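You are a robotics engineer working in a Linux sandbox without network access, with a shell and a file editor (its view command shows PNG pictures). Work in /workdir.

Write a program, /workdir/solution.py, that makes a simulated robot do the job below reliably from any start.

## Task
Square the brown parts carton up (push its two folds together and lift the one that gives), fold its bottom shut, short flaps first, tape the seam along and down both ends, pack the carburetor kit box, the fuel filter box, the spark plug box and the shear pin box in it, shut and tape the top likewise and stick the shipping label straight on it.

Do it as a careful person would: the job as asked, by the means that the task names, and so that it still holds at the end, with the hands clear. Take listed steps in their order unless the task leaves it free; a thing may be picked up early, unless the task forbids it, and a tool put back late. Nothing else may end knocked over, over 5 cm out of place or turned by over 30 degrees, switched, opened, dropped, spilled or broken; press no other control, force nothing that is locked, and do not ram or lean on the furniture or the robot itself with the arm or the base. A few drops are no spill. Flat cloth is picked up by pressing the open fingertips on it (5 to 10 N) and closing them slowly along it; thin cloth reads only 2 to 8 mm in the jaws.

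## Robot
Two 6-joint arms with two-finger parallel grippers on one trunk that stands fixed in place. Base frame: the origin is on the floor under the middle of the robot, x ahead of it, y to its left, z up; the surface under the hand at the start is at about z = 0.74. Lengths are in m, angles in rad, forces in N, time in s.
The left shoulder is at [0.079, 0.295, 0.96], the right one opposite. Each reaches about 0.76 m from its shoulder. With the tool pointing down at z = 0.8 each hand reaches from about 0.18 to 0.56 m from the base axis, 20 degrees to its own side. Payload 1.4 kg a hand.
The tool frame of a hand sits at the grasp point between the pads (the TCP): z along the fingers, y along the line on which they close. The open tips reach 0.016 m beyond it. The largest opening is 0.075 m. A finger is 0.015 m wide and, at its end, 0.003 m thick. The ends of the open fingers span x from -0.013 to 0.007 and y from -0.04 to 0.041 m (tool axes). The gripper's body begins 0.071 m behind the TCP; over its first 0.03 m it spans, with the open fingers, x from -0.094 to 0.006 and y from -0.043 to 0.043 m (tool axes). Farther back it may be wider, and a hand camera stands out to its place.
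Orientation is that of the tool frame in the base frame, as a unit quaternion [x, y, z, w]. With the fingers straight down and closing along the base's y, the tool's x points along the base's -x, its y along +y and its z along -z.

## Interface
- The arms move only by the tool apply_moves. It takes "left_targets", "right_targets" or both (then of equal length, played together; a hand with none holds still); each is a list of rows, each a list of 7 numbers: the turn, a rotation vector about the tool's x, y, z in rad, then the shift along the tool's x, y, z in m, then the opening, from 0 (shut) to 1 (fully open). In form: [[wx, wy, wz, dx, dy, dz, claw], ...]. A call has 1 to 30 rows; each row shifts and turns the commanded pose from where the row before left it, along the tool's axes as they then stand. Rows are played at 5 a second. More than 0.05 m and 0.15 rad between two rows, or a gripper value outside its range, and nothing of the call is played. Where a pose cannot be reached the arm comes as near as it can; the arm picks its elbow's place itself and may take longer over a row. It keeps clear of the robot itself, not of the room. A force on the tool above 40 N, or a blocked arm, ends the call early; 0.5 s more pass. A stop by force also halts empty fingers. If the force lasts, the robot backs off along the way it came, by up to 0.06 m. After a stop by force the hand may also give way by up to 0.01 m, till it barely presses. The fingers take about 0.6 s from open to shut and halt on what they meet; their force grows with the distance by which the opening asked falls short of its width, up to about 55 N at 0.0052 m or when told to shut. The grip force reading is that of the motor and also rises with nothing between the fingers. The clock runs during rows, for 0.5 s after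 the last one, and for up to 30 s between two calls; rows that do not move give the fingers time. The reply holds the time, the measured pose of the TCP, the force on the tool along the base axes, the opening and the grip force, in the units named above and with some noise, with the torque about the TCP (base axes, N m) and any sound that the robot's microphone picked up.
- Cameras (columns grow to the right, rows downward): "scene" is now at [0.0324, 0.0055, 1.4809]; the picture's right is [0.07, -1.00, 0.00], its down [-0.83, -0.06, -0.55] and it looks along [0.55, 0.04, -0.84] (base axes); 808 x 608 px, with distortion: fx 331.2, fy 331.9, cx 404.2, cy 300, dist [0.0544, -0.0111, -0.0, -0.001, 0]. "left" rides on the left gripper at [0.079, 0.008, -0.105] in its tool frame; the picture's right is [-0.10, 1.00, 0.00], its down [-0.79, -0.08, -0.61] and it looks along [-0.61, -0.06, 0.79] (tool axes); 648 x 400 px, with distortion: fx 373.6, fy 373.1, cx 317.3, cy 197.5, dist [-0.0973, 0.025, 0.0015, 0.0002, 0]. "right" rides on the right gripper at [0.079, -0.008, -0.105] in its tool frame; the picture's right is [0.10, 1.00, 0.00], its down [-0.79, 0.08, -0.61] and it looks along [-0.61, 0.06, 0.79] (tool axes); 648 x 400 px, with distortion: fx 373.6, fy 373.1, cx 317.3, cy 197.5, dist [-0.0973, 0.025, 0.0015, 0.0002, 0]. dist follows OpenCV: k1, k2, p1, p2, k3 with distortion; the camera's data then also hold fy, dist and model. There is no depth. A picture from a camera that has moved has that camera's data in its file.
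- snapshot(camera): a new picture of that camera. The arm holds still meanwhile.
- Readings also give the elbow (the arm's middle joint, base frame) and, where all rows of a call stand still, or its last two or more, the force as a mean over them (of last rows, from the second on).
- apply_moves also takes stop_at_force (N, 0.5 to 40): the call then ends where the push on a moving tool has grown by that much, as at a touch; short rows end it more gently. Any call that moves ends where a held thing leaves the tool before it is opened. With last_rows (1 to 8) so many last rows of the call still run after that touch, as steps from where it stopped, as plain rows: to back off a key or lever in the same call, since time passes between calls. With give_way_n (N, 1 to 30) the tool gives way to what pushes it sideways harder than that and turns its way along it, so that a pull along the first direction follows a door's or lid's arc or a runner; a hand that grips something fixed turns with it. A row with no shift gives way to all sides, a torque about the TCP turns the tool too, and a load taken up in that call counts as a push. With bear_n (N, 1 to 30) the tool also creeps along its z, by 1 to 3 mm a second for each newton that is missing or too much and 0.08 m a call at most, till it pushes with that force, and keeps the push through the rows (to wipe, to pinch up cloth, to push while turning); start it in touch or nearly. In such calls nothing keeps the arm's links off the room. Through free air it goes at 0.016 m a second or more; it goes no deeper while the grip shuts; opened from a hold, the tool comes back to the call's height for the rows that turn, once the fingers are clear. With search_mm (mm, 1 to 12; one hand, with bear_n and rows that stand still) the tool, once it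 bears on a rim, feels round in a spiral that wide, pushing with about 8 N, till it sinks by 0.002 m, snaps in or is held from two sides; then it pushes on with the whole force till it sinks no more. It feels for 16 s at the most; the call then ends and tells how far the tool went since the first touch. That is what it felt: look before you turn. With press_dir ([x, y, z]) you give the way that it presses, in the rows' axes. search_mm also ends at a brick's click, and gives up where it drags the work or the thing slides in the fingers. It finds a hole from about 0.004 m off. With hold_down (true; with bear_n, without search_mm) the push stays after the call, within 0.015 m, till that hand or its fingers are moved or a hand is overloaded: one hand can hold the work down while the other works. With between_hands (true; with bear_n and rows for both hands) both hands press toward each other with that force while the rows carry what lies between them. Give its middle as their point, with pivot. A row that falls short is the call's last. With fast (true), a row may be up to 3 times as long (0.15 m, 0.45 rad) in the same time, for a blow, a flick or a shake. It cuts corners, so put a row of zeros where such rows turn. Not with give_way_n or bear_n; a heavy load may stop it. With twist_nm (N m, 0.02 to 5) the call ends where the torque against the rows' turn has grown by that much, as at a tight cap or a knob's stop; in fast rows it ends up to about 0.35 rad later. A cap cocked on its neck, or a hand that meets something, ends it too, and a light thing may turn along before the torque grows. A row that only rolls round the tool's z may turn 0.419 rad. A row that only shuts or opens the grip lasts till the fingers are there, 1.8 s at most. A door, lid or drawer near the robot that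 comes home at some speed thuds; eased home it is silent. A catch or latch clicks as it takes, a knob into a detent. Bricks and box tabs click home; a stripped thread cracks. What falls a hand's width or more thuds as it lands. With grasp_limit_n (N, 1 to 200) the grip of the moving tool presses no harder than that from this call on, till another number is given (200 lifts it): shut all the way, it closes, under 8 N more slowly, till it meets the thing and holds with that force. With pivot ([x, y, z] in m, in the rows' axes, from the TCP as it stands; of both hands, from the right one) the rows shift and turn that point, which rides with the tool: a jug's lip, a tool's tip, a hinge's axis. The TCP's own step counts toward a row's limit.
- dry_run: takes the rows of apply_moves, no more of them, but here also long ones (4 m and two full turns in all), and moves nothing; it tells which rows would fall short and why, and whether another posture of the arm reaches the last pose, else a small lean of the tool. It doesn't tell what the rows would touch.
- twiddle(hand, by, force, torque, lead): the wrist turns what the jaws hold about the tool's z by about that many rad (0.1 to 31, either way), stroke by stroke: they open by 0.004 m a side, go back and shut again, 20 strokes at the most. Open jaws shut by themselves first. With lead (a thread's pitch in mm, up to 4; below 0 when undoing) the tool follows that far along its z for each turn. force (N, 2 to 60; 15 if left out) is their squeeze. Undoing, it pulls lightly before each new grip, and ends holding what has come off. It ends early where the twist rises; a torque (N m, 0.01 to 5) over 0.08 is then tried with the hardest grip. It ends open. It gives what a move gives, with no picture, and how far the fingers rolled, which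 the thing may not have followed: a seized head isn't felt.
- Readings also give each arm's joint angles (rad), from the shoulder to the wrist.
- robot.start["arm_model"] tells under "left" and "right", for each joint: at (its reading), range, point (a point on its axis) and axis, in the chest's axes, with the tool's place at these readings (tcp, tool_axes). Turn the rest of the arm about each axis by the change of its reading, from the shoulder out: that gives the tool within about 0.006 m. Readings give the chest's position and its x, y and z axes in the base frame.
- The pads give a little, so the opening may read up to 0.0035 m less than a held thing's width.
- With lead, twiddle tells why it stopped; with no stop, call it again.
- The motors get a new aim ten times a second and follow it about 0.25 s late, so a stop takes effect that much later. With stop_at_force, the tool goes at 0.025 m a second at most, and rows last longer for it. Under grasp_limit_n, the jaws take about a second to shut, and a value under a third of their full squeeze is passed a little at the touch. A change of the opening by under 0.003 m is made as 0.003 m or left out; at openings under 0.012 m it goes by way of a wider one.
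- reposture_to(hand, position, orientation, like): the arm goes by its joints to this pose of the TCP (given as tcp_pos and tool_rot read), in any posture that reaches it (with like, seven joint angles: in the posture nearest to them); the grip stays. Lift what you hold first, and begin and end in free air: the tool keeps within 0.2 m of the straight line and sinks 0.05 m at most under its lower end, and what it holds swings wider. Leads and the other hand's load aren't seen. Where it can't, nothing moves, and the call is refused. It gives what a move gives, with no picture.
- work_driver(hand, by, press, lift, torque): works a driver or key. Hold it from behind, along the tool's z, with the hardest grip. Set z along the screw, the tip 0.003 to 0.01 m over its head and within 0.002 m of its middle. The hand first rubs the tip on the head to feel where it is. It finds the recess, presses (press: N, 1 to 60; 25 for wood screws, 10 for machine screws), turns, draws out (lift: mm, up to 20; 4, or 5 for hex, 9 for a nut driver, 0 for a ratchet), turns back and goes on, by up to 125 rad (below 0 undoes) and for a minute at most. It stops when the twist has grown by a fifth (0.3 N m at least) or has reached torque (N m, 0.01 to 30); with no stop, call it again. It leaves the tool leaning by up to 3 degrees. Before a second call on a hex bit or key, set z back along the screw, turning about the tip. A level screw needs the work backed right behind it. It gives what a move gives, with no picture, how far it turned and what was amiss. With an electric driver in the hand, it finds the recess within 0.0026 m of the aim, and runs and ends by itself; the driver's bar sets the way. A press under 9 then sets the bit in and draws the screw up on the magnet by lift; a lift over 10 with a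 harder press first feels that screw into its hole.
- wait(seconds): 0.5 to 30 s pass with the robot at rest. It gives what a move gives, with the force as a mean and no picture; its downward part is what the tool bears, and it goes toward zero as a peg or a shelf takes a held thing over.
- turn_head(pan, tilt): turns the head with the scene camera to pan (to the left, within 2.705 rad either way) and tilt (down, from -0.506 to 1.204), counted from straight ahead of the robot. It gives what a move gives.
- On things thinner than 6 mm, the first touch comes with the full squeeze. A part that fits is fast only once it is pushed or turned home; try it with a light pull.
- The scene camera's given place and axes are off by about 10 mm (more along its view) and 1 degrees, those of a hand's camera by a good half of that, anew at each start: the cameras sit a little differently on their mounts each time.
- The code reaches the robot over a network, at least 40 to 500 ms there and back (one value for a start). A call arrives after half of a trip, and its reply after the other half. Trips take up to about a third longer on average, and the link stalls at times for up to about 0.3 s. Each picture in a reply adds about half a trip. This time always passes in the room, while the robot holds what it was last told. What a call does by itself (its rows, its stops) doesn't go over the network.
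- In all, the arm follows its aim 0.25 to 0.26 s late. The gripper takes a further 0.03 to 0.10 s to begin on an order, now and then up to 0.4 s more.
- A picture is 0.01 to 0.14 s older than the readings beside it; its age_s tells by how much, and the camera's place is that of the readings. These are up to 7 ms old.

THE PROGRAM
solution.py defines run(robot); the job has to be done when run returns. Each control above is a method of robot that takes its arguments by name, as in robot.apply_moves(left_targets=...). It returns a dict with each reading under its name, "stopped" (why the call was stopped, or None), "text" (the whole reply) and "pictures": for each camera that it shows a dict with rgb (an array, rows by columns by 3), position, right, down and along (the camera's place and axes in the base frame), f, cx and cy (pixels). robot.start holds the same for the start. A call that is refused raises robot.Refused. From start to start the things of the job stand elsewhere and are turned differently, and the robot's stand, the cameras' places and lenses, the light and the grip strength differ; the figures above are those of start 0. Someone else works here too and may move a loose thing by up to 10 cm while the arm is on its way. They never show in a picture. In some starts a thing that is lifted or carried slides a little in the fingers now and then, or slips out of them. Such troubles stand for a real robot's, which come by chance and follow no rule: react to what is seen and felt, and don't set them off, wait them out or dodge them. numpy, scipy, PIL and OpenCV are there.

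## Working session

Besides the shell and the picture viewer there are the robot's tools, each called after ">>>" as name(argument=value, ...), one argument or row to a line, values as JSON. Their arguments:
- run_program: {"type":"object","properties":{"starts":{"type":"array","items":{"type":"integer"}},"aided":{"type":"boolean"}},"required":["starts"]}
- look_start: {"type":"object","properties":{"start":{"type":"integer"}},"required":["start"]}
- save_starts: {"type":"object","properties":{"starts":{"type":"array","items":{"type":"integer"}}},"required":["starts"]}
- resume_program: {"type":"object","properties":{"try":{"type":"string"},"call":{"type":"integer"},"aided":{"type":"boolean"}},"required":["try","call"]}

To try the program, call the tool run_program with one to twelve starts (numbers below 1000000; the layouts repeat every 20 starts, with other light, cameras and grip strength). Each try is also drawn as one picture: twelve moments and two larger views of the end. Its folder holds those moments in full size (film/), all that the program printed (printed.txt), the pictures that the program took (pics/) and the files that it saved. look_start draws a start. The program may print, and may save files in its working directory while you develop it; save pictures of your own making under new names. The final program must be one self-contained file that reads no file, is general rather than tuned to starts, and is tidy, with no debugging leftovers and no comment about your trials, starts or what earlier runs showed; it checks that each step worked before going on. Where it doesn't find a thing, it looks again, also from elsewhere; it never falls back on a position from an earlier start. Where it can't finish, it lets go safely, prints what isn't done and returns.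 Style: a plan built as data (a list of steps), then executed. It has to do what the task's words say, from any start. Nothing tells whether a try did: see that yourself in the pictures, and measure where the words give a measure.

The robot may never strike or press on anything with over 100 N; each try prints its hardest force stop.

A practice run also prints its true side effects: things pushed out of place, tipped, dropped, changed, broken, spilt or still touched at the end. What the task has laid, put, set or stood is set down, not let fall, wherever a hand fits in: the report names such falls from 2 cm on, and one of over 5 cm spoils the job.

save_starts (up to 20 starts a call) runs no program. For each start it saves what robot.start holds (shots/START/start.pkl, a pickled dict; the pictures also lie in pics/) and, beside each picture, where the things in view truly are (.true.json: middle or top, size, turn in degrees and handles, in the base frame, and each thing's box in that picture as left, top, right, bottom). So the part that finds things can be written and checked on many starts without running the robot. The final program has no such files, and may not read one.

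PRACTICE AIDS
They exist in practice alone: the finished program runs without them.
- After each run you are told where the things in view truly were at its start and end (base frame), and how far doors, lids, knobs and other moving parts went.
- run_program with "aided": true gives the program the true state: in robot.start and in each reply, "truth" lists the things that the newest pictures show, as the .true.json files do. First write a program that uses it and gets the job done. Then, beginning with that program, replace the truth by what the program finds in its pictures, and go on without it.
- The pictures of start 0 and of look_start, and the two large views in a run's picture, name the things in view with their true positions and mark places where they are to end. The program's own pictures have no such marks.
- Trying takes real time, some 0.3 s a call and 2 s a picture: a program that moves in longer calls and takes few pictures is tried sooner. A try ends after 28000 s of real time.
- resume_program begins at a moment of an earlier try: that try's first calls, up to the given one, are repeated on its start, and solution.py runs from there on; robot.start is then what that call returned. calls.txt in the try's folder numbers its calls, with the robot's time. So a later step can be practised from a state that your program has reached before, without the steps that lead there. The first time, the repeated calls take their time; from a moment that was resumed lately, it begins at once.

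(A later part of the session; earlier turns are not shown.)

```bash
cd /workdir; cat src/62_square.py src/64_flaps.py
```

```text
# ---------------------------------------------------------------------------------------------
# Squaring the carton
# ---------------------------------------------------------------------------------------------

NAIL = vec(0, WIDEST / 2, .016)      # the inner face of one open fingertip
PINNING = 16


def pin_and_nail(flat):
    return (Goal(flat.point(.015, -.035, .012), tool(flat.bearing / 2 - 88, 33, -85), 0),
            Goal(flat.point(-.155, -.075, 0), tool(flat.bearing + 15, 28, -76), 1, at=NAIL))


def raising_ease(job, flat):
    """How easy it is to raise and take the flap of the flat carton, if it lies like this."""
    (left, right), (pin, nail), blocks = job.body.arms, pin_and_nail(flat), job.blocks(job.flat)
    hold = flap_hold(flat.point(-.053, .03, .009), spin(Z, flat.bearing), 44, grip=.85)
    return min(left.comfort(replace(pin, push=-PINNING * Z), blocks),
               *(right.comfort(goal, blocks) for goal in (nail, replace(nail, push=-5 * Z), nail.shifted(Z * .05),
                                                          hold, hold.shifted(-hold.turn[:, 2] * .055))))


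def drag_flat(job, spot):
    """Press a fingertip of each hand on the flat carton and slide it to a spot."""
    body, flat, blocks = job.body, job.flat, job.blocks(job.flat)
    count = 2 + int(flat.way_to(spot) / .03)
    poses = [flat.toward(spot, share) for share in np.linspace(0, 1, count)]

    def track(arm, ahead, aside, bearing, tilt, roll):
        points = np.array([pose.point(ahead, arm.side * aside, .011) for pose in poses])
        pull = 2.8 * unit(points[-1] - points[0] + 1e-6)
        return [Goal(point, tool(-arm.side * bearing, tilt, -arm.side * roll), 0, pull - 8 * Z) for point in points]

    def easiest(arm, ahead):
        """A fingertip only grips while it leans by no more than 30 degrees."""
        tracks = [track(arm, ahead, aside, *turn) for aside in (.085, .12, .06) for turn in (
            (0, 10, 0), (20, 20, 0), (20, 30, 0), (50, 30, 0), (50, 30, 85), (80, 30, 85))]
        return max(((min(arm.comfort(goal, blocks) for goal in (goals[0], goals[-1])), goals) for goals in tracks),
                   key=lambda pair: min(.3, pair[0]))

    both = max(([easiest(arm, ahead) for arm in body.arms] for ahead in (0, .04, -.04, .09, -.085)),
               key=lambda pairs: min(.3, pairs[0][0], pairs[1][0]))
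    tracks = {arm: goals for arm, (_, goals) in zip(body.arms, both)}
    note('drag', spot.place, float(spot.bearing), both[0][0], both[1][0])  #DEV
    for arm, goals in tracks.items():
        job.travel(arm, goals[0].shifted(Z * .04, push=NOTHING))
    job.confirm(flat)
    body.move({arm: [replace(goals[0], push=push) for push in (NOTHING, -8 * Z)] for arm, goals in tracks.items()}, step=.01)
    lag = dict.fromkeys(tracks, NOTHING)
    for k in [*range(1, count), -1]:
        body.move({arm: [goals[k].shifted(lag[arm])] for arm, goals in tracks.items()}, step=.01)
        misses = {arm: goals[k].place - arm.point() for arm, goals in tracks.items()}
        if any(size(miss) > .03 or miss[2] > .011 for miss in misses.values()):
            break
        lag = {arm: (lag[arm] + .6 * at_height(miss, 0)).clip(-.02, .02) for arm, miss in misses.items()}
    body.move({arm: [arm.here(), arm.here().shifted(Z * .05)] for arm in tracks}, step=.015)
    flat.place, flat.bearing = spot.place, spot.bearing
    job.park()


def place_flat(job):
    """Slide the flat carton to where both hands can work on it."""
    flat, blocks = job.flat, job.blocks(job.flat)

    def room(spot):
        return min(spot.block().floor_gap(block) for block in blocks if block.half[2])

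    def merit(spot):
        if room(spot) < .005:
            return room(spot) - 1
        squeeze = min(room(flat), .015) - min(room(flat.toward(spot, share)) for share in (.25, .5, .75))
        return min(raising_ease(job, spot), 10 * room(spot) + .1, .35) - .6 * flat.way_to(spot) - 30 * max(0, squeeze)

    for _ in range(4):
        job.find(flat)
        note('ease', raising_ease(job, flat))  #DEV
        if raising_ease(job, flat) > .13:
            return
        drag_flat(job, max((FlatCarton(vec(x, y, TABLE), bearing) for x in np.arange(.38, .49, .015)
                            for y in np.arange(-.14, .09, .025) for bearing in range(-20, 21, 8)), key=merit))
    raise Trouble('the flat carton cannot be brought within reach')


def meet_edge(body, flat, nail):
    """Bring the fingertip against the flap. It would stick on the table, so it skims just above."""
    right, ahead, floor = body.right, level(flat.bearing), body.right.point(NAIL)[2] - TABLE
    body.creep(right, *[replace(nail, place=flat.point(back, -.075, floor + .004))
                        for back in (-.155, -.15, -.143, -.136, -.129, -.122)])
    body.go(right, replace(nail, place=at_height(right.point(NAIL), TABLE + floor + .002), push=5 * ahead - Z), step=.006)
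    miss = right.point(NAIL) - flat.point(-.128, -.075, floor)
    note('edge', floor, miss @ ahead, miss[2])  #DEV
    if abs(miss @ ahead) > .018 or miss[2] > .009:
        raise Trouble('the fingertip does not meet the edge of the flap')


def raise_flap(job):
    """The left hand pins the flat carton, and a right fingertip bends its upper bottom flap up."""
    body, flat = job.body, job.flat
    left, right = body.arms
    place_flat(job)
    ahead, (pin, nail) = level(flat.bearing), pin_and_nail(flat)
    job.travel(left, pin.shifted(Z * .04))
    job.travel(right, nail.shifted(Z * .04))
    job.confirm(flat)
    body.move({left: [pin, replace(pin, push=-PINNING * Z)], right: [nail, replace(nail, push=-5 * Z)]}, step=.01)
    pin = replace(pin, place=left.point())
    body.go(left, replace(pin, push=-PINNING * Z - 2 * ahead))
    meet_edge(body, flat, nail)
    crease, force, last = right.point(NAIL) + ahead * Carton.FLAP, 7, None

    def ray(angle):
        return Z * sin(angle) - ahead * cos(angle)

    for _ in range(14):
        reached = atan((right.point(NAIL) - crease)[2], (crease - right.point(NAIL)) @ ahead)
        note('flap', reached, size(right.point(NAIL) - crease), force)  #DEV
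        if last is not None and last < 25 and reached > last + 35:
            raise Trouble('the fingertip has slipped off the flap')
        if reached > 70:
            break
        if last is not None and reached - last < 5:
            force = min(force + 1, 14)
        last, target = reached, min(reached + 12, 74)
        push = force * ray((reached + target) / 2 + 90) - 4 * ray((reached + target) / 2)
        body.move({left: [replace(pin, push=at_height(-.7 * push, -PINNING))],
                   right: [replace(nail, place=crease + Carton.FLAP * ray(target), push=push)]}, step=.01)
    body.move({left: [replace(pin, push=-10 * Z), pin.shifted(Z * .02)],
               right: [replace(nail, place=flat.point(back, -.075, up)) for back, up in ((-.11, .06), (-.15, .05))]},
              step=.015)
    body.go(left, pin.shifted(vec(0, .15, .13)))
    body.go(right, replace(nail, place=flat.point(-.16, -.10, .13)))
    job.park()
    body.look()


def flap_hold(corner, wall, angle, **more):
    """The right hand on the raised flap, given the left end of its crease and its wall's axes."""
    inward = wall @ vec(cos(angle), 0, -sin(angle))
    return Goal(corner - wall[:, 1] * .095 - inward * .043, frame(inward, -wall[:, 1]), **more)


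def pinch_flap(job):
    body, flat = job.body, job.flat
    right = body.right
    hold = flap_hold(flat.point(-.053, .03, .009), spin(Z, flat.bearing), 44, grip=.85)
    job.travel(right, hold.shifted(-hold.turn[:, 2] * .055))
    body.look(right)  #DEV
    body.go(right, hold, step=.01)
    body.set_grip(right, 0, grasp_limit_n=200)
    body.look(right)  #DEV
    if not .0012 < right.opening < .009:
        raise Trouble('the flap is not between the fingers')
    right.put_back = partial(lay_flat, body, hold)


def lay_flat(body, hold):
    right = body.right
    if right.opening > .001:
        body.go(right, hold.shifted(Z * .08, grip=0), replace(hold, grip=0), step=.015)
    body.release(right, hold.grip)
    body.go(right, right.here().shifted(-right.turn()[:, 2] * .055), step=.015)


def unfolding(share):
    """The held wall's corner and axes, and the axes of the wall beside it, part way through."""
    def part(first, last):
        return first + (last - first) * share

    beside = spin(Z, part(5, 50)) @ spin(Y, part(8, 34)) @ spin(X, -part(12, 16))
    corner = vec(part(.33, .45), part(-.06, -.01), part(.96, 1.09) + .4 * share * (1 - share))
    return corner, beside @ spin(X, 176 * share), beside


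def unfold(job):
    """Lift the carton by the flap and roll it against the left hand, so that its folds close in."""
    body = job.body
    left, right = body.arms

    def hands(share, lead):
        corner, wall, beside = unfolding(share)
        post = Goal(corner + beside @ vec(.035, .105, .005 - lead), tool(-62 - 6 * share, 46 + 20 * share, -45), 0)
        return post, flap_hold(corner, wall, 36, grip=0)

    post, hold = hands(0, -.05)
    body.go(right, right.here().shifted(Z * .08), hold)
    body.travel(left, post.shifted(vec(0, .08, .03)), job.blocks())
    body.go(left, post)
    for shares in ((0, .1, .2, .3), (.4, .5, .6), (.7, .8, .9, 1)):
        posts, holds = zip(*[hands(share, .015 * share) for share in shares])
        body.move({left: posts, right: holds}, step=.02)
        body.look()  #DEV
    post, hold = hands(1, .04)
    body.go(left, post, step=.01)
    body.wait(4)
    body.look()  #DEV
    corner, _, beside = unfolding(1)
    body.go(left, *[replace(post, place=corner + beside @ spin(X, angle) @ vec(.035, .105, .005)) for angle in (20, 40)],
            Goal(vec(.38, .2, 1.15), tool(-50, 70, -45)), step=.02)
    job.park(left)
    body.look()  #DEV


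def stand_up(job):
    """Stand the squared carton bottom up, bend the held flap straight again and let go."""
    body = job.body
    right = body.right
    carton = Carton(*job.poses['working'], np.zeros(4))
    wall = np.c_[-Z, carton.along, -carton.across]
    corner = carton.point(Carton.LENGTH / 2, -Carton.WIDTH / 2, -Carton.BOARD)
    start, lying, _ = unfolding(1)
    body.go(right, *[flap_hold(start + (corner + Z * .035 - start) * share, blend(lying, wall, share), 36)
                     for share in (.25, .5, .75, 1)])
    body.look()  #DEV
    body.go(right, flap_hold(corner - Z * .005, wall, 35), step=.01)
    right.put_back = None
    corner = corner - Z * .005 + right.point() - flap_hold(corner - Z * .005, wall, 35).place
    body.go(right, *[flap_hold(corner, wall, angle, push=-5 * Z) for angle in (35, 25, 15, 5)], step=.01)
    body.look()  #DEV
    here = right.here()
    body.go(right, here)
    body.set_grip(right, .8)
    body.go(right, here.shifted(Z * .03), here.shifted(vec(-.01, -.03, .06)), step=.015)
    job.carton = carton
    job.park()
    job.see_carton()


# ---------------------------------------------------------------------------------------------
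# Folding the flaps
# ---------------------------------------------------------------------------------------------

@dataclass
class Fold:
    """A fingertip that turns a flap about its crease."""
    arm: Arm
    crease: np.ndarray
    inward: np.ndarray
    turns: dict             # the hand's bearing, tilt and roll at some angles of the flap
    grip: float
    radius: float = .055
    force: float = 4
    outward: float = 0
    at: np.ndarray = field(default_factory=TIP.copy)

    def ray(self, angle):
        return Z * cos(angle) + self.inward * sin(angle)

    def felt(self):
        """The fingertip's angle about the crease, and its distance from it."""
        offset = self.arm.point(self.at) - self.crease
        return nearest(atan(offset @ self.inward, offset[2]), 60), math.hypot(offset @ self.inward, offset[2])

    def goal(self, angle, push=NOTHING):
        return Goal(self.crease + self.radius * self.ray(angle), tool_along(angle, self.turns), self.grip, push, self.at)

    def beside(self, inward, up, angle):
        return Goal(self.crease + self.inward * inward + Z * up, tool_along(angle, self.turns), self.grip, at=self.at)


def turn_flaps(body, folds, goal, steady=None, wiggle=NOTHING, enough=180, lead=14, most=10, tries=16):
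    """Turn flaps in step, each with no more force than it needs, and tell if they got there.

    With one flap alone, the other hand stays at the goal `steady` and takes up the level force.
    Beyond the angle `enough`, a flap that meets something counts as there.
    """
    before, trim = None, NOTHING
    for _ in range(tries):
        angles, radii = np.array([fold.felt() for fold in folds]).T
        note('felt', angles, radii, [(fold.force, round(fold.outward * 10)) for fold in folds], trim)  #DEV
        if angles.min() > goal - 3:
            return True
        targets = np.minimum(angles + lead, min(angles.min() + 2 * lead, goal + 2))
        stuck = np.zeros(len(folds), bool) if before is None else (
            (angles - before[0] < .3 * (before[1] - before[0])) & (before[1] - before[0] > 5))
        if stuck.any() and angles.min() > enough:
            return True
        sways = (1, -.7, 0) if stuck.any() and angles.max() > 50 else (0,)
        goals = {}
        for k, fold in enumerate(folds):
            fold.force = min(most, fold.force + stuck[k])
            fold.outward = float(np.clip(fold.outward + 100 * (fold.radius - radii[k]), -2.5, 2.5))
            between = (angles[k] + targets[k]) / 2
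            push = fold.force * fold.ray(between + 90) + fold.outward * fold.ray(between)
            goals[fold.arm] = [fold.goal(targets[k], push + wiggle * sway * fold.arm.side) for sway in sways]
        if steady:
            other = body.other(fold.arm)
            trim = (trim + 120 * at_height(steady.place - other.point(steady.at), 0)).clip(-4, 4)
            goals[other] = [replace(steady, push=steady.push + trim - at_height(push, 0))]
        before = angles, targets
        body.move(goals, step=.012)
    return False


def fold_short_flaps(job, bend):
    """Bend both short flaps well past shut, so that they spring back to level."""
    body, carton = job.body, job.see_carton()
    if carton.flaps[2:].max() > 35:
        return
    bearing = carton.bearing
    near = Fold(body.left, carton.point(-.109, 0, -.008), carton.along,
                {-45: (bearing, 42, 0), 0: (bearing, 24, 0), 25: (bearing, 25, 0), 60: (bearing, 35, 0),
                 100: (bearing, 42, 0), 145: (bearing, 30, 0)}, 1)
    far = Fold(body.right, carton.point(.109, 0, -.008), -carton.along,
               {-45: (bearing + 110, 52, 30), 0: (bearing + 122, 52, 30), 45: (bearing + 122, 48, 35),
                90: (bearing + 142, 41, 24), 145: (bearing + 130, 28, 6)}, 0)
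    folds = near, far
    edges = [(fold, Carton.FLAP * sin(angle), Carton.FLAP * cos(angle) - .02, angle)
             for fold, angle in zip(folds, np.minimum(carton.flaps, 0))]
    for fold, inward, _, _ in edges:
        job.travel(fold.arm, fold.beside(inward - .04, .11, -45))
    body.move({fold.arm: [fold.beside(inward - .035, up, angle)] for fold, inward, up, angle in edges})
    body.look()  #DEV
    body.move({fold.arm: [replace(fold.beside(inward - .005, up, angle), push=2 * fold.inward)]
               for fold, inward, up, angle in edges}, step=.012)
    turn_flaps(body, folds, 45)
    body.look()  #DEV
    for fold in folds:
        fold.force = 5
    turn_flaps(body, folds, bend, wiggle=carton.across * 3, enough=bend - 12)
    body.wait(5)
    body.look()  #DEV
    body.move({fold.arm: [fold.beside(.045, .01, 90), fold.beside(.035, .05, 60), fold.beside(.015, .11, 60)]
               for fold in folds}, step=.02)
    job.park()
    job.see_carton([90, 90, *carton.flaps[2:]])


def fold_long_flaps(job):
    """Press the long flaps shut, one after the other, until they are creased."""
    body, carton = job.body, job.see_carton()
    left = Fold(body.left, carton.point(-.02, .079, -.004), -carton.across,
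                {0: (-94, 52, -7), 90: (-94, 44, -42)}, 0, .058, 6, 1)
    right = Fold(body.right, carton.point(-.02, -.079, -.004), carton.across,
                 {0: (carton.bearing + 90, 45, 90)}, 1, .053, 5, -1, NAIL)
    splay = min(carton.flaps[3], 0)
    job.travel(left.arm, left.beside(-.035, .12, 0))
    job.travel(right.arm, right.beside(.07 * sin(splay) - .035, .12, 0))
    backstop = left.beside(0, .032, 0)
    body.move({left.arm: [backstop.shifted(carton.across * .025)], right.arm: [right.beside(.05 * sin(splay) - .03, .047, 0)]})
    body.move({left.arm: [backstop], right.arm: [right.goal(splay)]}, step=.012)
    if not turn_flaps(body, [right], 30, backstop, most=9, tries=8):
        raise Trouble('the long flap catches on the short ones')
    turn_flaps(body, [right], 87, backstop)
    body.look()  #DEV
    pin = right.goal(90, -8 * Z)
    body.move({left.arm: [backstop.shifted(carton.across * .012), left.goal(-12), left.goal(0)], right.arm: [pin]}, step=.012)
    turn_flaps(body, [left], 87, pin)
    body.move({left.arm: [left.goal(90, -8 * Z)], right.arm: [right.goal(90, -8 * Z)]}, step=.012)
    body.wait(10)
    body.look()  #DEV
    body.move({fold.arm: [fold.goal(60), fold.goal(30), fold.beside(.01, .11, 30)] for fold in (left, right)}, step=.02)
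    job.park()
    if job.see_carton([90, 90, 53, 53]).flaps[2:].min() < 30:
        raise Trouble('a long flap is not creased')
```

```bash
cd /workdir; cat src/66_tape.py src/68_turn.py
```

```text
# ---------------------------------------------------------------------------------------------
# The tape gun
# ---------------------------------------------------------------------------------------------

@dataclass
class GunGrip:
    """A grip on the gun's handle: the fingertips' place and the hand's axes, in the gun's axes."""
    tip: np.ndarray
    turn: np.ndarray

    def own(self, point):
        """A point of the gun in the tool frame."""
        return (point - self.tip) @ self.turn + TIP

    def goal(self, roller, axes, push=NOTHING, borne=1., grip=0):
        weight = borne * Gun.WEIGHT * Z
        return Goal(roller, axes @ self.turn, grip, push + weight, self.own(Gun.ROLLER),
                    np.cross(axes @ (Gun.BALANCE - Gun.ROLLER), weight))

    def lying(self, gun, rise=0., **more):
        return self.goal(gun.point(Gun.ROLLER + Z * rise), spin(Z, gun.bearing), **more)

    def load(self):
        balls = np.r_[ball_row(-.05 * X, .05 * X, .016, 5), ball_row(vec(.18, -.02, 0), Gun.ROLLER, .024, 3),
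                      [[*(Gun.ROLL + .03 * level(angle)), .028] for angle in range(0, 360, 60)]]
        return np.c_[self.own(balls[:, :3]), balls[:, 3]]


# The gun can be reached as it lies only with the first grip, and can tape only with the second.
TURNING_GRIP = GunGrip(vec(0, 0, -.022), tool(0, 0))
TAPING_GRIP = GunGrip(vec(.05, 0, -.022), tool(0, 8, 180))


def grip_gun(job, hold):
    """Take the gun by its handle and lift it off the table."""
    body, gun = job.body, job.gun
    right = body.right
    job.find(gun)
    job.travel(right, hold.lying(gun, .07, borne=0, grip=.8))
    job.confirm(gun)
    body.go(right, hold.lying(gun, .03, borne=0, grip=.8))
    body.go(right, hold.lying(gun, borne=0, grip=.8), step=.012)
    body.set_grip(right, 0, grasp_limit_n=200)
    if not .015 < right.opening < .027:
        raise Trouble('the handle of the tape gun is not between the fingers')
    right.load, right.put_back = hold.load(), partial(lay_gun, job, hold, replace(gun))
    job.gun_home = job.gun_home or replace(gun)
    body.go(right, hold.lying(gun, .01), hold.lying(gun, .045), step=.015)
    note('gun', DEV.gun_error(right, hold))  #DEV


def lay_gun(job, hold, spot):
    """Lay the gun down at a spot and take the hand away."""
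    body, right = job.body, job.body.right
    body.travel(right, hold.lying(spot, .05), job.blocks(job.gun))
    body.go(right, hold.lying(spot, .01), hold.lying(spot, -.002, borne=0), step=.008)
    here = right.here()
    body.release(right, .8)
    job.gun.place, job.gun.bearing = spot.place, spot.bearing
    body.go(right, here.shifted(Z * .02), right.ease(here.shifted(Z * .09)))
    job.park(right)


def turning_spot(job):
    """A free spot near its own where the gun, turned crosswise, can be taken with either grip."""
    home, right = job.gun_home, job.body.right
    blocks = job.blocks(job.gun) + [upright(job.poses['working'][0], 0, .3, .36, .01)]
    spots = []
    for ahead in np.arange(-.14, .03, .02):
        for aside in np.arange(-.16, .05, .02):
            for bearing in home.bearing + np.arange(-150, -70, 10):
                roll = home.point(Gun.ROLL + vec(ahead, aside, 0))
                spots.append(Gun(roll - spin(Z, bearing) @ Gun.ROLL, bearing))

    def merit(spot):
        room = min(spot.block().floor_gap(block) for block in blocks)
        if room < 0:
            return room - 1
        reach = min(right.comfort(hold.lying(spot, rise, grip=.8), blocks)
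                    for hold in (TURNING_GRIP, TAPING_GRIP) for rise in (0, .07))
        return min(reach, 10 * room, .3) - .3 * size(spot.middle - home.middle)

    return max(spots, key=merit)


def turn_gun(job):
    grip_gun(job, TURNING_GRIP)
    job.gun_spot = job.gun_spot or turning_spot(job)
    lay_gun(job, TURNING_GRIP, job.gun_spot)


def return_gun(job):
    grip_gun(job, TURNING_GRIP)
    lay_gun(job, TURNING_GRIP, job.gun_home)
    job.find(job.gun)
    if size(job.gun.block().middle - job.gun_home.block().middle) > .025 or abs(
            job.gun.bearing - job.gun_home.bearing) > 15:
        raise Trouble('the tape gun is not back in its place')


class Taping:
    """One run of the gun's roller: up the far end, along the seam and down the near end.

    The roller's place is counted along, across and up from the middle of the carton's upper face.
    `lean` is how far the handle leans toward the robot.
    """
    END, RADIUS = Carton.LENGTH / 2 + Carton.BOARD, .013

    def __init__(self, job):
        self.job, self.body, self.carton = job, job.body, job.carton
        self.trim = 0.          # added across to the commands, to keep the roller on the seam
        self.bias = NOTHING     # what the roller's place reads too much, as found by touch
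        self.hold = None        # the left hand's goal

    def roller(self):
        offset = self.body.right.point(TAPING_GRIP.own(Gun.ROLLER)) - self.carton.point(0, 0, 0)
        return offset @ spin(Z, self.carton.bearing) - self.bias

    def goal(self, along, up, lean, ahead=0., down=0.):
        carton = self.carton
        axes = spin(Z, carton.bearing) @ spin(Y, -lean) @ np.c_[-Z, X, -Y]
        return TAPING_GRIP.goal(carton.point(*(self.bias + (along, self.trim, up))), axes, carton.along * ahead - Z * down)

    def roll(self, along, up, lean, ahead=0., down=0., step=.008):
        """Move the roller while it pushes; the left hand pushes back."""
        goals = {self.body.right: [self.goal(along, up, lean, ahead, down)]}
        if self.hold:
            goals[self.body.left] = [replace(self.hold, push=self.hold.push - self.carton.along * ahead * .7)]
        self.body.heard = ''
        self.body.move(goals, step=step)
        self.trim -= .7 * self.roller()[1]
        note('roller', self.roller(), DEV.true_roller(self), self.trim)  #DEV
        self.carton.rips += self.body.heard.count('rip')

    def straddle(self):
        """The open left hand presses both long flaps shut, near the end that is taped last."""
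        body, carton = self.body, self.carton
        press = Goal(carton.point(-.07, 0, 0), tool(carton.bearing, 38), 1)
        self.job.travel(body.left, press.shifted(Z * .09))
        body.go(body.left, press.shifted(Z * .035), press.shifted(Z * .015, push=-8 * Z),
                press.shifted(Z * .008, push=-11 * Z), step=.012)
        self.hold = replace(press, push=-12 * Z, grip=.4)
        body.go(body.left, *[replace(self.hold, grip=grip) for grip in (.9, .8, .7, .6, .5, .4, .4)], step=.012)
        note('straddle', (body.left.point() - press.place) @ spin(Z, carton.bearing))  #DEV

    def far_end(self):
        body, wall, up = self.body, self.END + self.RADIUS, -.055
        body.travel(body.right, self.goal(wall + .035, .04, 5), self.job.blocks(self.job.gun))
        self.roll(wall + .03, up, 2, step=.02)
        for along in np.arange(wall + .005, wall - .07, -.012):
            self.roll(along, up, 2)
            if self.roller()[0] - along > .016:
                break
        else:
            raise Trouble('the roller does not meet the far end of the carton')
        self.bias = vec(self.roller()[0] - wall, 0, 0)
        self.roll(wall, up, 2, -6)
        self.bias = self.bias + vec(self.roller()[0] - wall, 0, 0)
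        while self.roller()[0] > wall - .015:
            up += .01 if up < -.02 else .005
            if up > .04:
                raise Trouble('the roller does not get over the far edge of the carton')
            self.roll(wall, up, np.interp(up, (-.04, .02), (2, 10)), np.interp(up, (-.005, .012), (-6, -4.5)))
        if self.carton.rips < 3:
            raise Trouble('the tape does not take on the far end')
        self.roll(self.roller()[0], self.RADIUS, 12, -1, 7)
        if abs(self.roller()[2] - self.RADIUS) > .02:
            raise Trouble('the roller is not on top of the carton')
        self.bias = self.bias + vec(0, 0, self.roller()[2] - self.RADIUS)
        note('bias', self.bias)  #DEV

    def seam(self):
        body, carton = self.body, self.carton
        for along in (.09, .07, .045, .02):
            self.roll(along, self.RADIUS, 13, -1, 7)
        here, self.hold = body.left.here(), None
        body.go(body.left, here, *[here.shifted(spin(Z, carton.bearing) @ step) for step in (
            vec(-.02, 0, .015), vec(-.05, 0, .03), vec(-.06, .05, .05), vec(-.03, .18, .06))], step=.015)
        for along, lean in ((-.01, 14), (-.04, 18), (-.065, 28), (-.085, 40)):
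            self.roll(along, self.RADIUS, lean, -1, 7)

    def near_end(self):
        body, carton = self.body, self.carton
        brace = Goal(carton.point(.06, 0, 0), tool(-95, 57), 1)
        body.go(body.left, body.left.ease(brace.shifted(carton.across * .08 + Z * .07)), brace.shifted(Z * .025))
        self.hold = replace(brace, push=-9 * Z)
        body.go(body.left, brace, self.hold, step=.012)
        self.roll(-.095, self.RADIUS, 48, 0, 6)
        along, _, top = self.roller()
        while self.roller()[2] > top - .006 and along > -.17:
            along -= .005
            self.roll(along, top, 48, 0, np.interp(along, (-.118, -.106), (3.5, 6)))
        wall = -self.END - self.RADIUS
        self.roll(wall - .005, -.016, 48)
        self.roll(wall, -.016, 48, 3)
        for up in (-.014, -.028, -.04, -.05):
            self.roll(wall, up, 48, 6.5, .5)
        for lean in (40, 32, 24):
            self.roll(wall, -.05, lean, 5)
        self.roll(wall - .03, -.045, 28)
        here, self.hold = body.left.here(), None
        body.go(body.left, here, body.left.ease(here.shifted(carton.across * .06 + Z * .06)), step=.02)
        self.job.park(body.left)
        self.roll(wall - .035, .06, 22, step=.02)


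def take_gun(job):
    keep_in_place(job)
    grip_gun(job, TAPING_GRIP)


def tape(job):
    run = Taping(job)
    run.straddle()
    job.body.look()  #DEV
    run.far_end()
    job.body.look()  #DEV
    run.seam()
    job.body.look()  #DEV
    run.near_end()
    job.body.look()  #DEV


def put_gun(job):
    lay_gun(job, TAPING_GRIP, job.gun_spot)
    carton = job.see_carton([90] * 4)
    seam = [carton.point(along, 0, -.003) for along in np.linspace(-.09, .09, 10)]
    end = [carton.point(-Taping.END, 0, up) for up in (-.02, -.03, -.04)]
    saturation = cv2.blur(balanced(job.view)[..., 1], (3, 3))
    on, left, right = (saturation[tuple(job.view.pixels(seam + end + carton.across * aside).round().astype(int).T[::-1])]
                       for aside in (0, .05, -.05))
    note('tape', ((on - (left + right) / 2) / 10))  #DEV
    if (on - (left + right) / 2).min() < .06:
        raise Trouble('the tape does not run all along the seam and down the end')


# ---------------------------------------------------------------------------------------------
# Carrying the carton between both hands
# ---------------------------------------------------------------------------------------------

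def palm(arm, place, bearing, pitch, out=0., squeeze=0., lift=0.):
    """An open hand with the outer face of a finger flat on a long wall of a carton at this place.

    To stand farther `out`, it closes its fingers, which spares it room on its other side.
    """
    outward, closed = level(bearing + 90) * arm.side, max(0, out - .012)
    return Goal(place + outward * (Carton.WIDTH / 2 + Carton.BOARD + out - closed),
                tool(bearing, pitch) @ spin(X, 18 * arm.side), 1 - 2 * closed / WIDEST,
                Z * lift - outward * squeeze, vec(-.022, -arm.side * .052, -.02))


def carry(job, height, pitch, path):
    """Squeeze the carton between both hands, take it through (place, bearing, pitch) and let go."""
    body, carton = job.body, job.carton
    start = at_height(carton.place, height), carton.bearing

    def hands(*poses, step=.012):
        body.move({arm: [palm(arm, *pose) for pose in poses] for arm in body.arms}, step=step, swing=.1)

    def palms():
        return np.array([arm.point(palm(arm, *start, 0).at) for arm in body.arms])

    for arm in body.arms:
        job.travel(arm, palm(arm, start[0] + Z * .02, start[1], min(pitch, 45), .045))
    hands((*start, pitch, .04), step=.025)
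    hands((*start, pitch, .025), (*start, pitch, .012), (*start, pitch, .005), (*start, pitch, 0, 7))
    body.look()  #DEV
    offset = palms().mean(0) - start[0]
    for pose in path[:-1]:
        note('span', size(np.subtract(*palms())))  #DEV
        if not .135 < size(np.subtract(*palms())) < .185:
            raise Trouble('the carton is not between the hands')
        hands((*pose, 0, 7, .5))
    body.look()  #DEV
    place, bearing, pitch = path[-1]
    carton.place, carton.bearing = at_height(place, TABLE), bearing
    place = place + at_height(place + offset - palms().mean(0), 0).clip(-.015, .015)
    note('lag', offset, place - path[-1][0])  #DEV
    hands((place + Z * .015, bearing, pitch, 0, 7, .5), (place - Z * .006, bearing, pitch, 0, 7))
    hands((place, bearing, pitch, .012), (place, bearing, pitch, .045))
    hands((place + Z * .02, bearing, max(pitch, 16), .045), step=.025)


def shift_carton(job, purpose):
    """Bring the carton to its pose for a purpose."""
    (place, bearing), carton = job.poses[purpose], job.see_carton()
    height = max(carton.middle[2] + .008, TABLE + .082)
    carry(job, height, 16, [(at_height(carton.place + (place - carton.place) * share, height + .018 * (share < 1)),
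                             carton.bearing + (bearing - carton.bearing) * share, 16) for share in (0, .5, .99, 1)])
    job.park()
    job.see_carton()


def keep_in_place(job):
    """Find the carton, and bring it back to its working pose if it has strayed."""
    (place, bearing), carton = job.poses['working'], job.see_carton()
    if size(carton.place - place) > .035 or abs(carton.bearing - bearing) > 12:
        shift_carton(job, 'working')
    return carton


def quarter_turn(job):
    """Tip the carton a quarter turn away from the robot, in the air."""
    (place, bearing), carton = job.poses['turning'], job.see_carton()
    low, high, end = ((.865, .925, .849), (.86, .90, .80))[carton.quarters]
    path = [(at_height(carton.place, (low + high) / 2), carton.bearing, 68)]
    path += [(at_height(place, high), bearing, pitch) for pitch in (56, 37, 19, 0)]
    carry(job, low, 68, path + [(at_height(place, end), bearing, -17)])
    carton.quarters, carton.rips = carton.quarters + 1, 0
    job.park()
    job.see_carton([0] * 4)
```

```bash
cd /workdir; cat src/70_pack.py src/72_label.py
```

```text
# ---------------------------------------------------------------------------------------------
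# The boxes
# ---------------------------------------------------------------------------------------------

@dataclass
class BoxGrip:
    """A grip across a box: the fingertips' distance from its middle, the hand's tilt and its depth."""
    along: float
    tilt: float
    depth: float = .013

    def tip(self, box):
        return vec(self.along, 0, box.measures[2] / 2 - self.depth)

    def goal(self, box, middle, axes, grip=0):
        return Goal(middle + axes @ self.tip(box), axes @ tool(0, self.tilt), grip)

    def lying(self, box, rise=0., grip=0):
        return self.goal(box, box.block().middle + Z * rise, spin(Z, box.bearing), grip)

    def load(self, box):
        length, width, height = box.measures
        balls = np.concatenate([ball_row(vec(height - length, side, 0) / 2, vec(length - height, side, 0) / 2,
                                         height / 2, 4) for side in (height - width, width - height)])
        return np.c_[(balls[:, :3] - self.tip(box)) @ tool(0, self.tilt) + TIP, balls[:, 3]]


@dataclass
class Slot:
    """A box's place on the carton's floor: its middle along the seam, and its inner side across."""
    along: float
    across: float
    hold: BoxGrip
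    lean: float


# The hand only fits into the middle of the carton, so it holds each box by an end, and leans.
SLOTS = [Slot(-.046, .010, BoxGrip(.038, 3), 14), Slot(-.050, -.014, BoxGrip(.030, 3), -11),
         Slot(.048, -.010, BoxGrip(-.034, 12), -14), Slot(.050, .013, BoxGrip(-.025, 16), 12)]


ANY_GRIPS = [BoxGrip(along, tilt, .018) for along in (0, -.025, .025) for tilt in (0, 10, 20, 30, 40, 45, 50)]
WORK_AREA = upright(vec(.4, 0), 0, .42, .47, .01)


def grip_ease(job, box, hold, lying):
    blocks = [block.grown(-.009) if block.half.min() > .01 else block for block in job.blocks(box)]
    return min(.25, *(job.body.left.comfort(hold.lying(lying, rise, 1), blocks) for rise in (0, .04)))


def best_grip(job, box, holds):
    """The easiest of these grips on a box as it lies: its ease, the grip and the box's bearing."""
    turns = [replace(box, bearing=nearest(box.bearing + flip, 0)) for flip in (0, 180)]
    return max(((grip_ease(job, box, hold, turned), hold, turned.bearing) for hold in holds for turned in turns),
               key=lambda each: each[0] - .001 * each[1].tilt - abs(each[1].along) - 1e-4 * abs(each[2]))


def see_box(body, box):
    """The box as the left hand's camera sees it."""
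    seen = replace(box)
    fit = seen.find(body.look(body.left))
    note('box', seen.place - box.place, nearest(seen.bearing - box.bearing, 0, 180), fit and (round(fit.quality * 100), round(fit.seen * 100)), DEV.box_error(seen))  #DEV
    if not fit or size(seen.place - box.place) > .025 or abs(nearest(seen.bearing - box.bearing, 0, 180)) > 15:
        raise Trouble(f'the {box.name} is not where it was')
    return seen


def check_grip(arm, box):
    if abs(arm.opening - box.measures[1] + .001) > .005:
        raise Trouble(f'the {box.name} is not between the fingers')


def grip_box(job, box, hold, bearing):
    """Look at a box from close by, take it and lift it off the table."""
    body, left = job.body, job.body.left
    box.bearing = bearing
    views = [replace(hold, along=along).lying(box, .075, 1) for along in (-.015, 0, hold.along)]
    job.travel(left, max(views, key=lambda goal: min(.2, left.comfort(goal))))
    body.wait(.5)
    seen = see_box(body, box)
    box.place, box.bearing = seen.place, nearest(seen.bearing, bearing, 180)
    body.go(left, left.ease(hold.lying(box, .055, 1)), hold.lying(box, .035, 1), step=.015)
    see_box(body, box)
    trim = body.creep(left, *[hold.lying(box, rise, 1) for rise in (.032, .024, .014, .006, 0)])
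    body.set_grip(left, 0, grasp_limit_n=15)
    check_grip(left, box)
    left.load, left.put_back = hold.load(box), partial(put_box, job, box, hold, replace(box))
    body.go(left, hold.lying(box, .015).shifted(trim), left.ease(hold.lying(box, .05)), step=.012)


def put_box(job, box, hold, spot):
    """Set the held box down on the table."""
    body, left = job.body, job.body.left
    job.travel(left, hold.lying(spot, .05), box)
    trim = body.creep(left, *[hold.lying(spot, rise) for rise in (.025, .012, .004, -.003)])
    body.release(left, 1)
    box.place, box.bearing = spot.place, spot.bearing
    body.go(left, hold.lying(box, .03, 1).shifted(trim), left.ease(hold.lying(box, .08, 1)), step=.015)
    job.park(left)


def free_spot(job, box, hold):
    """A spot out of the way, from which a box is easy to pack."""
    blocks, packing = job.blocks(box), SLOTS[job.boxes.index(box)].hold
    spots = [replace(box, place=vec(x, y, TABLE), bearing=bearing) for x in np.arange(.3, .54, .03)
             for y in np.arange(.27, .52, .03) for bearing in (-30, 0, 30)]

    def merit(spot):
        room = min(.045 + spot.block().floor_gap(WORK_AREA), *(spot.block().floor_gap(block) for block in blocks))
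        if room < .02 or not job.on_table(spot.block().grown(vec(.02, .02, 0))):
            return -1
        return min(4 * room, grip_ease(job, box, hold, spot), grip_ease(job, box, packing, spot)) - .1 * size(
            spot.place - box.place)

    best = max(spots, key=merit)
    if merit(best) < 0:
        raise Trouble(f'there is no room for the {box.name}')
    return best


def move_box(job, box):
    job.find(box)
    _, hold, bearing = best_grip(job, box, ANY_GRIPS)
    spot = free_spot(job, box, hold)
    note('move', box.name, _, hold.along, hold.tilt, spot.place, spot.bearing)  #DEV
    grip_box(job, box, hold, bearing)
    check_grip(job.body.left, box)
    put_box(job, box, hold, spot)
    job.find(box)


def clear_work_area(job):
    for box in sorted(job.boxes, key=lambda box: -box.place[1]):
        if box.block().floor_gap(WORK_AREA) < 0:
            move_box(job, box)


def spread_short_flaps(job):
    """Bend both short flaps outward, out of the way of the hand's camera."""
    body, carton = job.body, job.see_carton()
    folds = (Fold(body.left, carton.point(-.107, 0, -.008), -carton.along, {0: (carton.bearing, 20, 0)}, 1, .05),
             Fold(body.right, carton.point(.107, 0, -.008), carton.along, {0: (carton.bearing + 80, 38, -10)}, 0, .05))
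    for fold in folds:
        job.travel(fold.arm, fold.beside(-.025, .11, 0))
    body.move({fold.arm: [fold.beside(-.025, .05, 0), fold.goal(-5, 2 * fold.inward)] for fold in folds}, step=.012)
    turn_flaps(body, folds, 58)
    body.wait(4)
    body.look()  #DEV
    body.move({fold.arm: [fold.goal(30), fold.beside(0, .06, 0), fold.beside(0, .11, 0)] for fold in folds}, step=.02)
    job.park()
    if job.see_carton([-35, -35, 0, 0]).flaps[0] > -22:
        raise Trouble('the near flap does not stay out of the way')


def pack(job, number):
    """Set a box down in its slot in the carton."""
    body, left, box, slot = job.body, job.body.left, job.boxes[number], SLOTS[number]
    carton = keep_in_place(job)
    job.find(box)
    if best_grip(job, box, [slot.hold])[0] < .14:
        move_box(job, box)
    _, hold, bearing = best_grip(job, box, [slot.hold])
    grip_box(job, box, hold, bearing)
    _, width, height = box.measures
    side = math.copysign(1, slot.across)

    def held(rise, grip=0):
        free = np.clip((rise - .045) / .05, 0, 1)
        axes = spin(Z, carton.bearing) @ spin(X, slot.lean * (1 - free))
        edge = carton.point(slot.along * (1 - .2 * free), slot.across * (1 - free) - side * width / 2 * free, 0)
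        middle = at_height(edge, TABLE + 2 * Carton.BOARD + rise) + axes @ vec(0, side * width, height) / 2
        return left.ease(hold.goal(box, middle, axes, grip), .1)

    job.travel(left, held(.24), box)
    check_grip(left, box)
    body.go(left, *[held(rise) for rise in (.19, .16, .13, .1)], step=.02)
    trim = body.creep(left, *[held(rise) for rise in (.075, .055, .04, .025, .01, -.002)])
    body.look(left)  #DEV
    note('down', left.point() - held(0).place, DEV.box_in_hand(left, box))  #DEV
    loose = (width + .008) / WIDEST
    body.release(left, loose)
    box.packed = True
    body.go(left, held(.02, loose).shifted(trim), *[held(rise, loose) for rise in (.045, .07, .1, .13)], step=.015)
    body.look(left)  #DEV
    body.go(left, *[held(rise, loose) for rise in (.16, .19, .23)])
    job.park(left)
    job.see_carton()
    note('packed', DEV.packed(job))  #DEV


# ---------------------------------------------------------------------------------------------
# The label
# ---------------------------------------------------------------------------------------------

LABEL_ASIDE = .031      # the label goes on the left half of the top, as the leaflet shows


@dataclass
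class LabelGrip:
    """A pinch on the label's end: the hand's bearing against the label, and the fingertips' place."""
    skew: float
    depth: float = .016
    aside: float = 0.
    droop: float = 14.

    def goal(self, place, bearing, pitch, gap=0.):
        """The label's pinched end, pitched down, has its centre line at this place."""
        axes = spin(Z, bearing) @ spin(Y, pitch)
        return Goal(place + axes[:, 1] * self.aside, axes @ tool(self.skew, 90, -90), gap / WIDEST)

    def shape(self, tip, turn):
        """The strips of the label, as it hangs from the fingers."""
        axes = turn @ tool(self.skew, 90, -90).T
        free, side = Label.LENGTH - self.depth, axes[:, 1] * Label.WIDTH / 2
        steps = [-self.depth * X, *(spin(Y, share * self.droop) @ X * free / 3 for share in (.6, 1, 1.15))]
        line = tip - axes[:, 1] * self.aside + np.r_[[steps[0], NOTHING], np.cumsum(steps[1:], 0)] @ axes.T
        return [np.array([a - side, a + side, b + side, b - side]) for a, b in zip(line, line[1:])]


def under_label(label, skew, tilt, along, up, gap):
    """The hand with its lower fingertip so far in from the label's free edge, and so far above it."""
    return Goal(label.place + level(label.bearing) * (along - Label.LENGTH / 2) + Z * up,
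                tool(label.bearing + skew, tilt, -90), gap / WIDEST, at=vec(0, gap / 2, TIP[2]))


def take_label(job):
    """Pinch the label's overhanging end by its faces and peel it off the feeder."""
    body, label, right = job.body, job.label, job.body.right
    job.find(label)
    blocks = [block.grown(-.008) for block in job.blocks(label)[:-1]]

    def merit(grip):
        ease = min(right.comfort(under_label(label, *grip, along, up, .034), blocks)
                   for along, up in ((.016, -.013), (-.02, -.013), (-.02, .06)))
        return min(ease, .2) - .003 * abs(grip[0]) - .002 * abs(grip[1] - 50)

    skew, tilt = max(((skew, tilt) for skew in (0, -10, -20, 10, 20) for tilt in (32, 40, 50, 60, 70)), key=merit)
    job.travel(right, under_label(label, skew, tilt, -.04, .03, .034).shifted(level(label.bearing - 90) * .02))
    body.wait(.5)
    seen = replace(label)
    fit = seen.refine(body.look(right))
    note('label', skew, tilt, seen.place - label.place, seen.bearing - label.bearing, round(fit.quality * 100))  #DEV
    if fit.quality < .5 or size(seen.place - label.place) > .02:
        raise Trouble('the label is not where it was')
    label.place = seen.place
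    below = .004 + .011 * cos(tilt) / sin(tilt)
    trim = body.creep(right, *[under_label(label, skew, tilt, along, up, .034) for along, up in (
        (-.025, -.005), (-.012, -below), (0, -below), (.008, -below), (.016, -below))])
    body.look(right)  #DEV
    body.go(right, *[under_label(label, skew, tilt, .018, up, gap).shifted(trim) for up, gap in (
        (-.6 * below, .026), (-.003, .018), (0, .01), (.002, 0), (.002, 0), (.002, 0))], grasp_limit_n=200)
    body.look(right)  #DEV
    body.go(right, *[under_label(label, skew, tilt, along, up, 0) for along, up in (
        (.012, .018), (0, .035), (-.02, .06), (-.03, .1))], step=.008)
    body.go(right, right.ease(under_label(label, skew, 65, -.02, .15, 0)))
    job.label_grip, right.put_back = LabelGrip(skew), partial(return_label, job, skew, tilt)


def return_label(job, skew, tilt):
    body, right = job.body, job.body.right
    over, down, away = (under_label(job.label, skew, tilt, *spot) for spot in ((0, .1, 0), (.016, .003, 0), (-.04, 0, .02)))
    job.travel(right, over)
    body.go(right, down, step=.008)
    body.release(right, away.grip)
    body.go(right, away, step=.008)


def see_label_grip(job):
    """How the label truly sits in the fingers."""
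    right, view = job.body.right, job.body.look()
    fit = Fit(view, Label.evidence(view), lambda values: LabelGrip(*values).shape(right.point(), right.turn()),
              [np.add(astuple(job.label_grip), (turn, 0, 0, 0)) for turn in (-12, 0, 12)],
              (4, .004, .004, 4), hidden(view))
    note('held', fit.values[[0, 3]], fit.values[1:3], round(fit.quality * 100), round(fit.seen * 100), DEV.label(job))  #DEV
    if fit.quality < .6:
        raise Trouble('the label is not in the fingers')
    job.label_grip = LabelGrip(*fit.values)


def lay_label(job):
    """Lay the label's free end on the carton, pin it there, and draw the fingers from the other end."""
    body, carton = job.body, job.carton
    left, right = body.arms

    def held(up, pitch, gap=0., back=0.):
        free = Label.LENGTH - job.label_grip.depth
        along = Label.LENGTH / 2 - math.sqrt(free ** 2 - min(up, .045) ** 2) - back
        return job.label_grip.goal(carton.point(along, LABEL_ASIDE, up - .003), carton.bearing, pitch, gap)

    job.travel(right, held(.12, 15))
    for _ in range(2):
        body.go(right, held(.065, 8))
        body.wait(.5)
        see_label_grip(job)
    trim = body.creep(right, *[held(up, pitch) for up, pitch in ((.058, 12), (.05, 18), (.035, 24))])
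    right.put_back = None
    body.go(right, *[held(up, 24).shifted(at_height(trim, 0)) for up in (.025, .015, .007)], step=.006)
    body.look()  #DEV
    pin = Goal(carton.point(.035, LABEL_ASIDE, -.003), tool(carton.bearing - 80, 38), .35)
    job.travel(left, pin.shifted(Z * .05))
    body.go(left, pin.shifted(Z * .01), replace(pin, push=-6 * Z), step=.01)
    body.go(right, *[held(up, 24, .01, back) for up, back in (
        (.011, 0), (.011, 0), (.011, 0), (.012, .01), (.015, .025), (.02, .04))], step=.006)
    body.look(right)  #DEV
    body.go(right, held(.06, 30, .01, .04).shifted(-carton.across * .06))
    body.go(left, pin, pin.shifted(Z * .04))
    job.park(right)
    note('laid', DEV.label(job))  #DEV


def press_label(job):
    """Press the label on, strip by strip, and check that it lies straight on the top."""
    body, carton, left = job.body, job.carton, job.body.left
    spots = [Goal(carton.point(along, LABEL_ASIDE, -.003), tool(carton.bearing - 10, 30), grip)
             for grip, way in ((.75, 1), (.25, -1)) for along in np.linspace(.046, -.046, 6) * way]
    job.travel(left, spots[0].shifted(Z * .04))
    for spot in spots:
        body.go(left, spot.shifted(Z * .012), spot, *[replace(spot, push=-7 * Z)] * 3, spot, spot.shifted(Z * .015),
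                step=.015)
    body.go(left, spots[-1].shifted(Z * .05))
    job.park()
    job.see_carton()
    stuck = Label(carton.point(0, LABEL_ASIDE, 0), carton.bearing, carton.point(0, 0, -.003)[2])
    fit = stuck.refine(job.view)
    along, across, _ = np.abs((stuck.place - carton.place) @ spin(Z, carton.bearing))
    note('stuck', float(along), float(across), float(stuck.bearing - carton.bearing), round(fit.quality * 100), DEV.label(job))  #DEV
    if fit.quality < .7 or along > .045 or across > .043 or abs(stuck.bearing - carton.bearing) > 8:
        raise Trouble('the label does not lie straight on the top')
```

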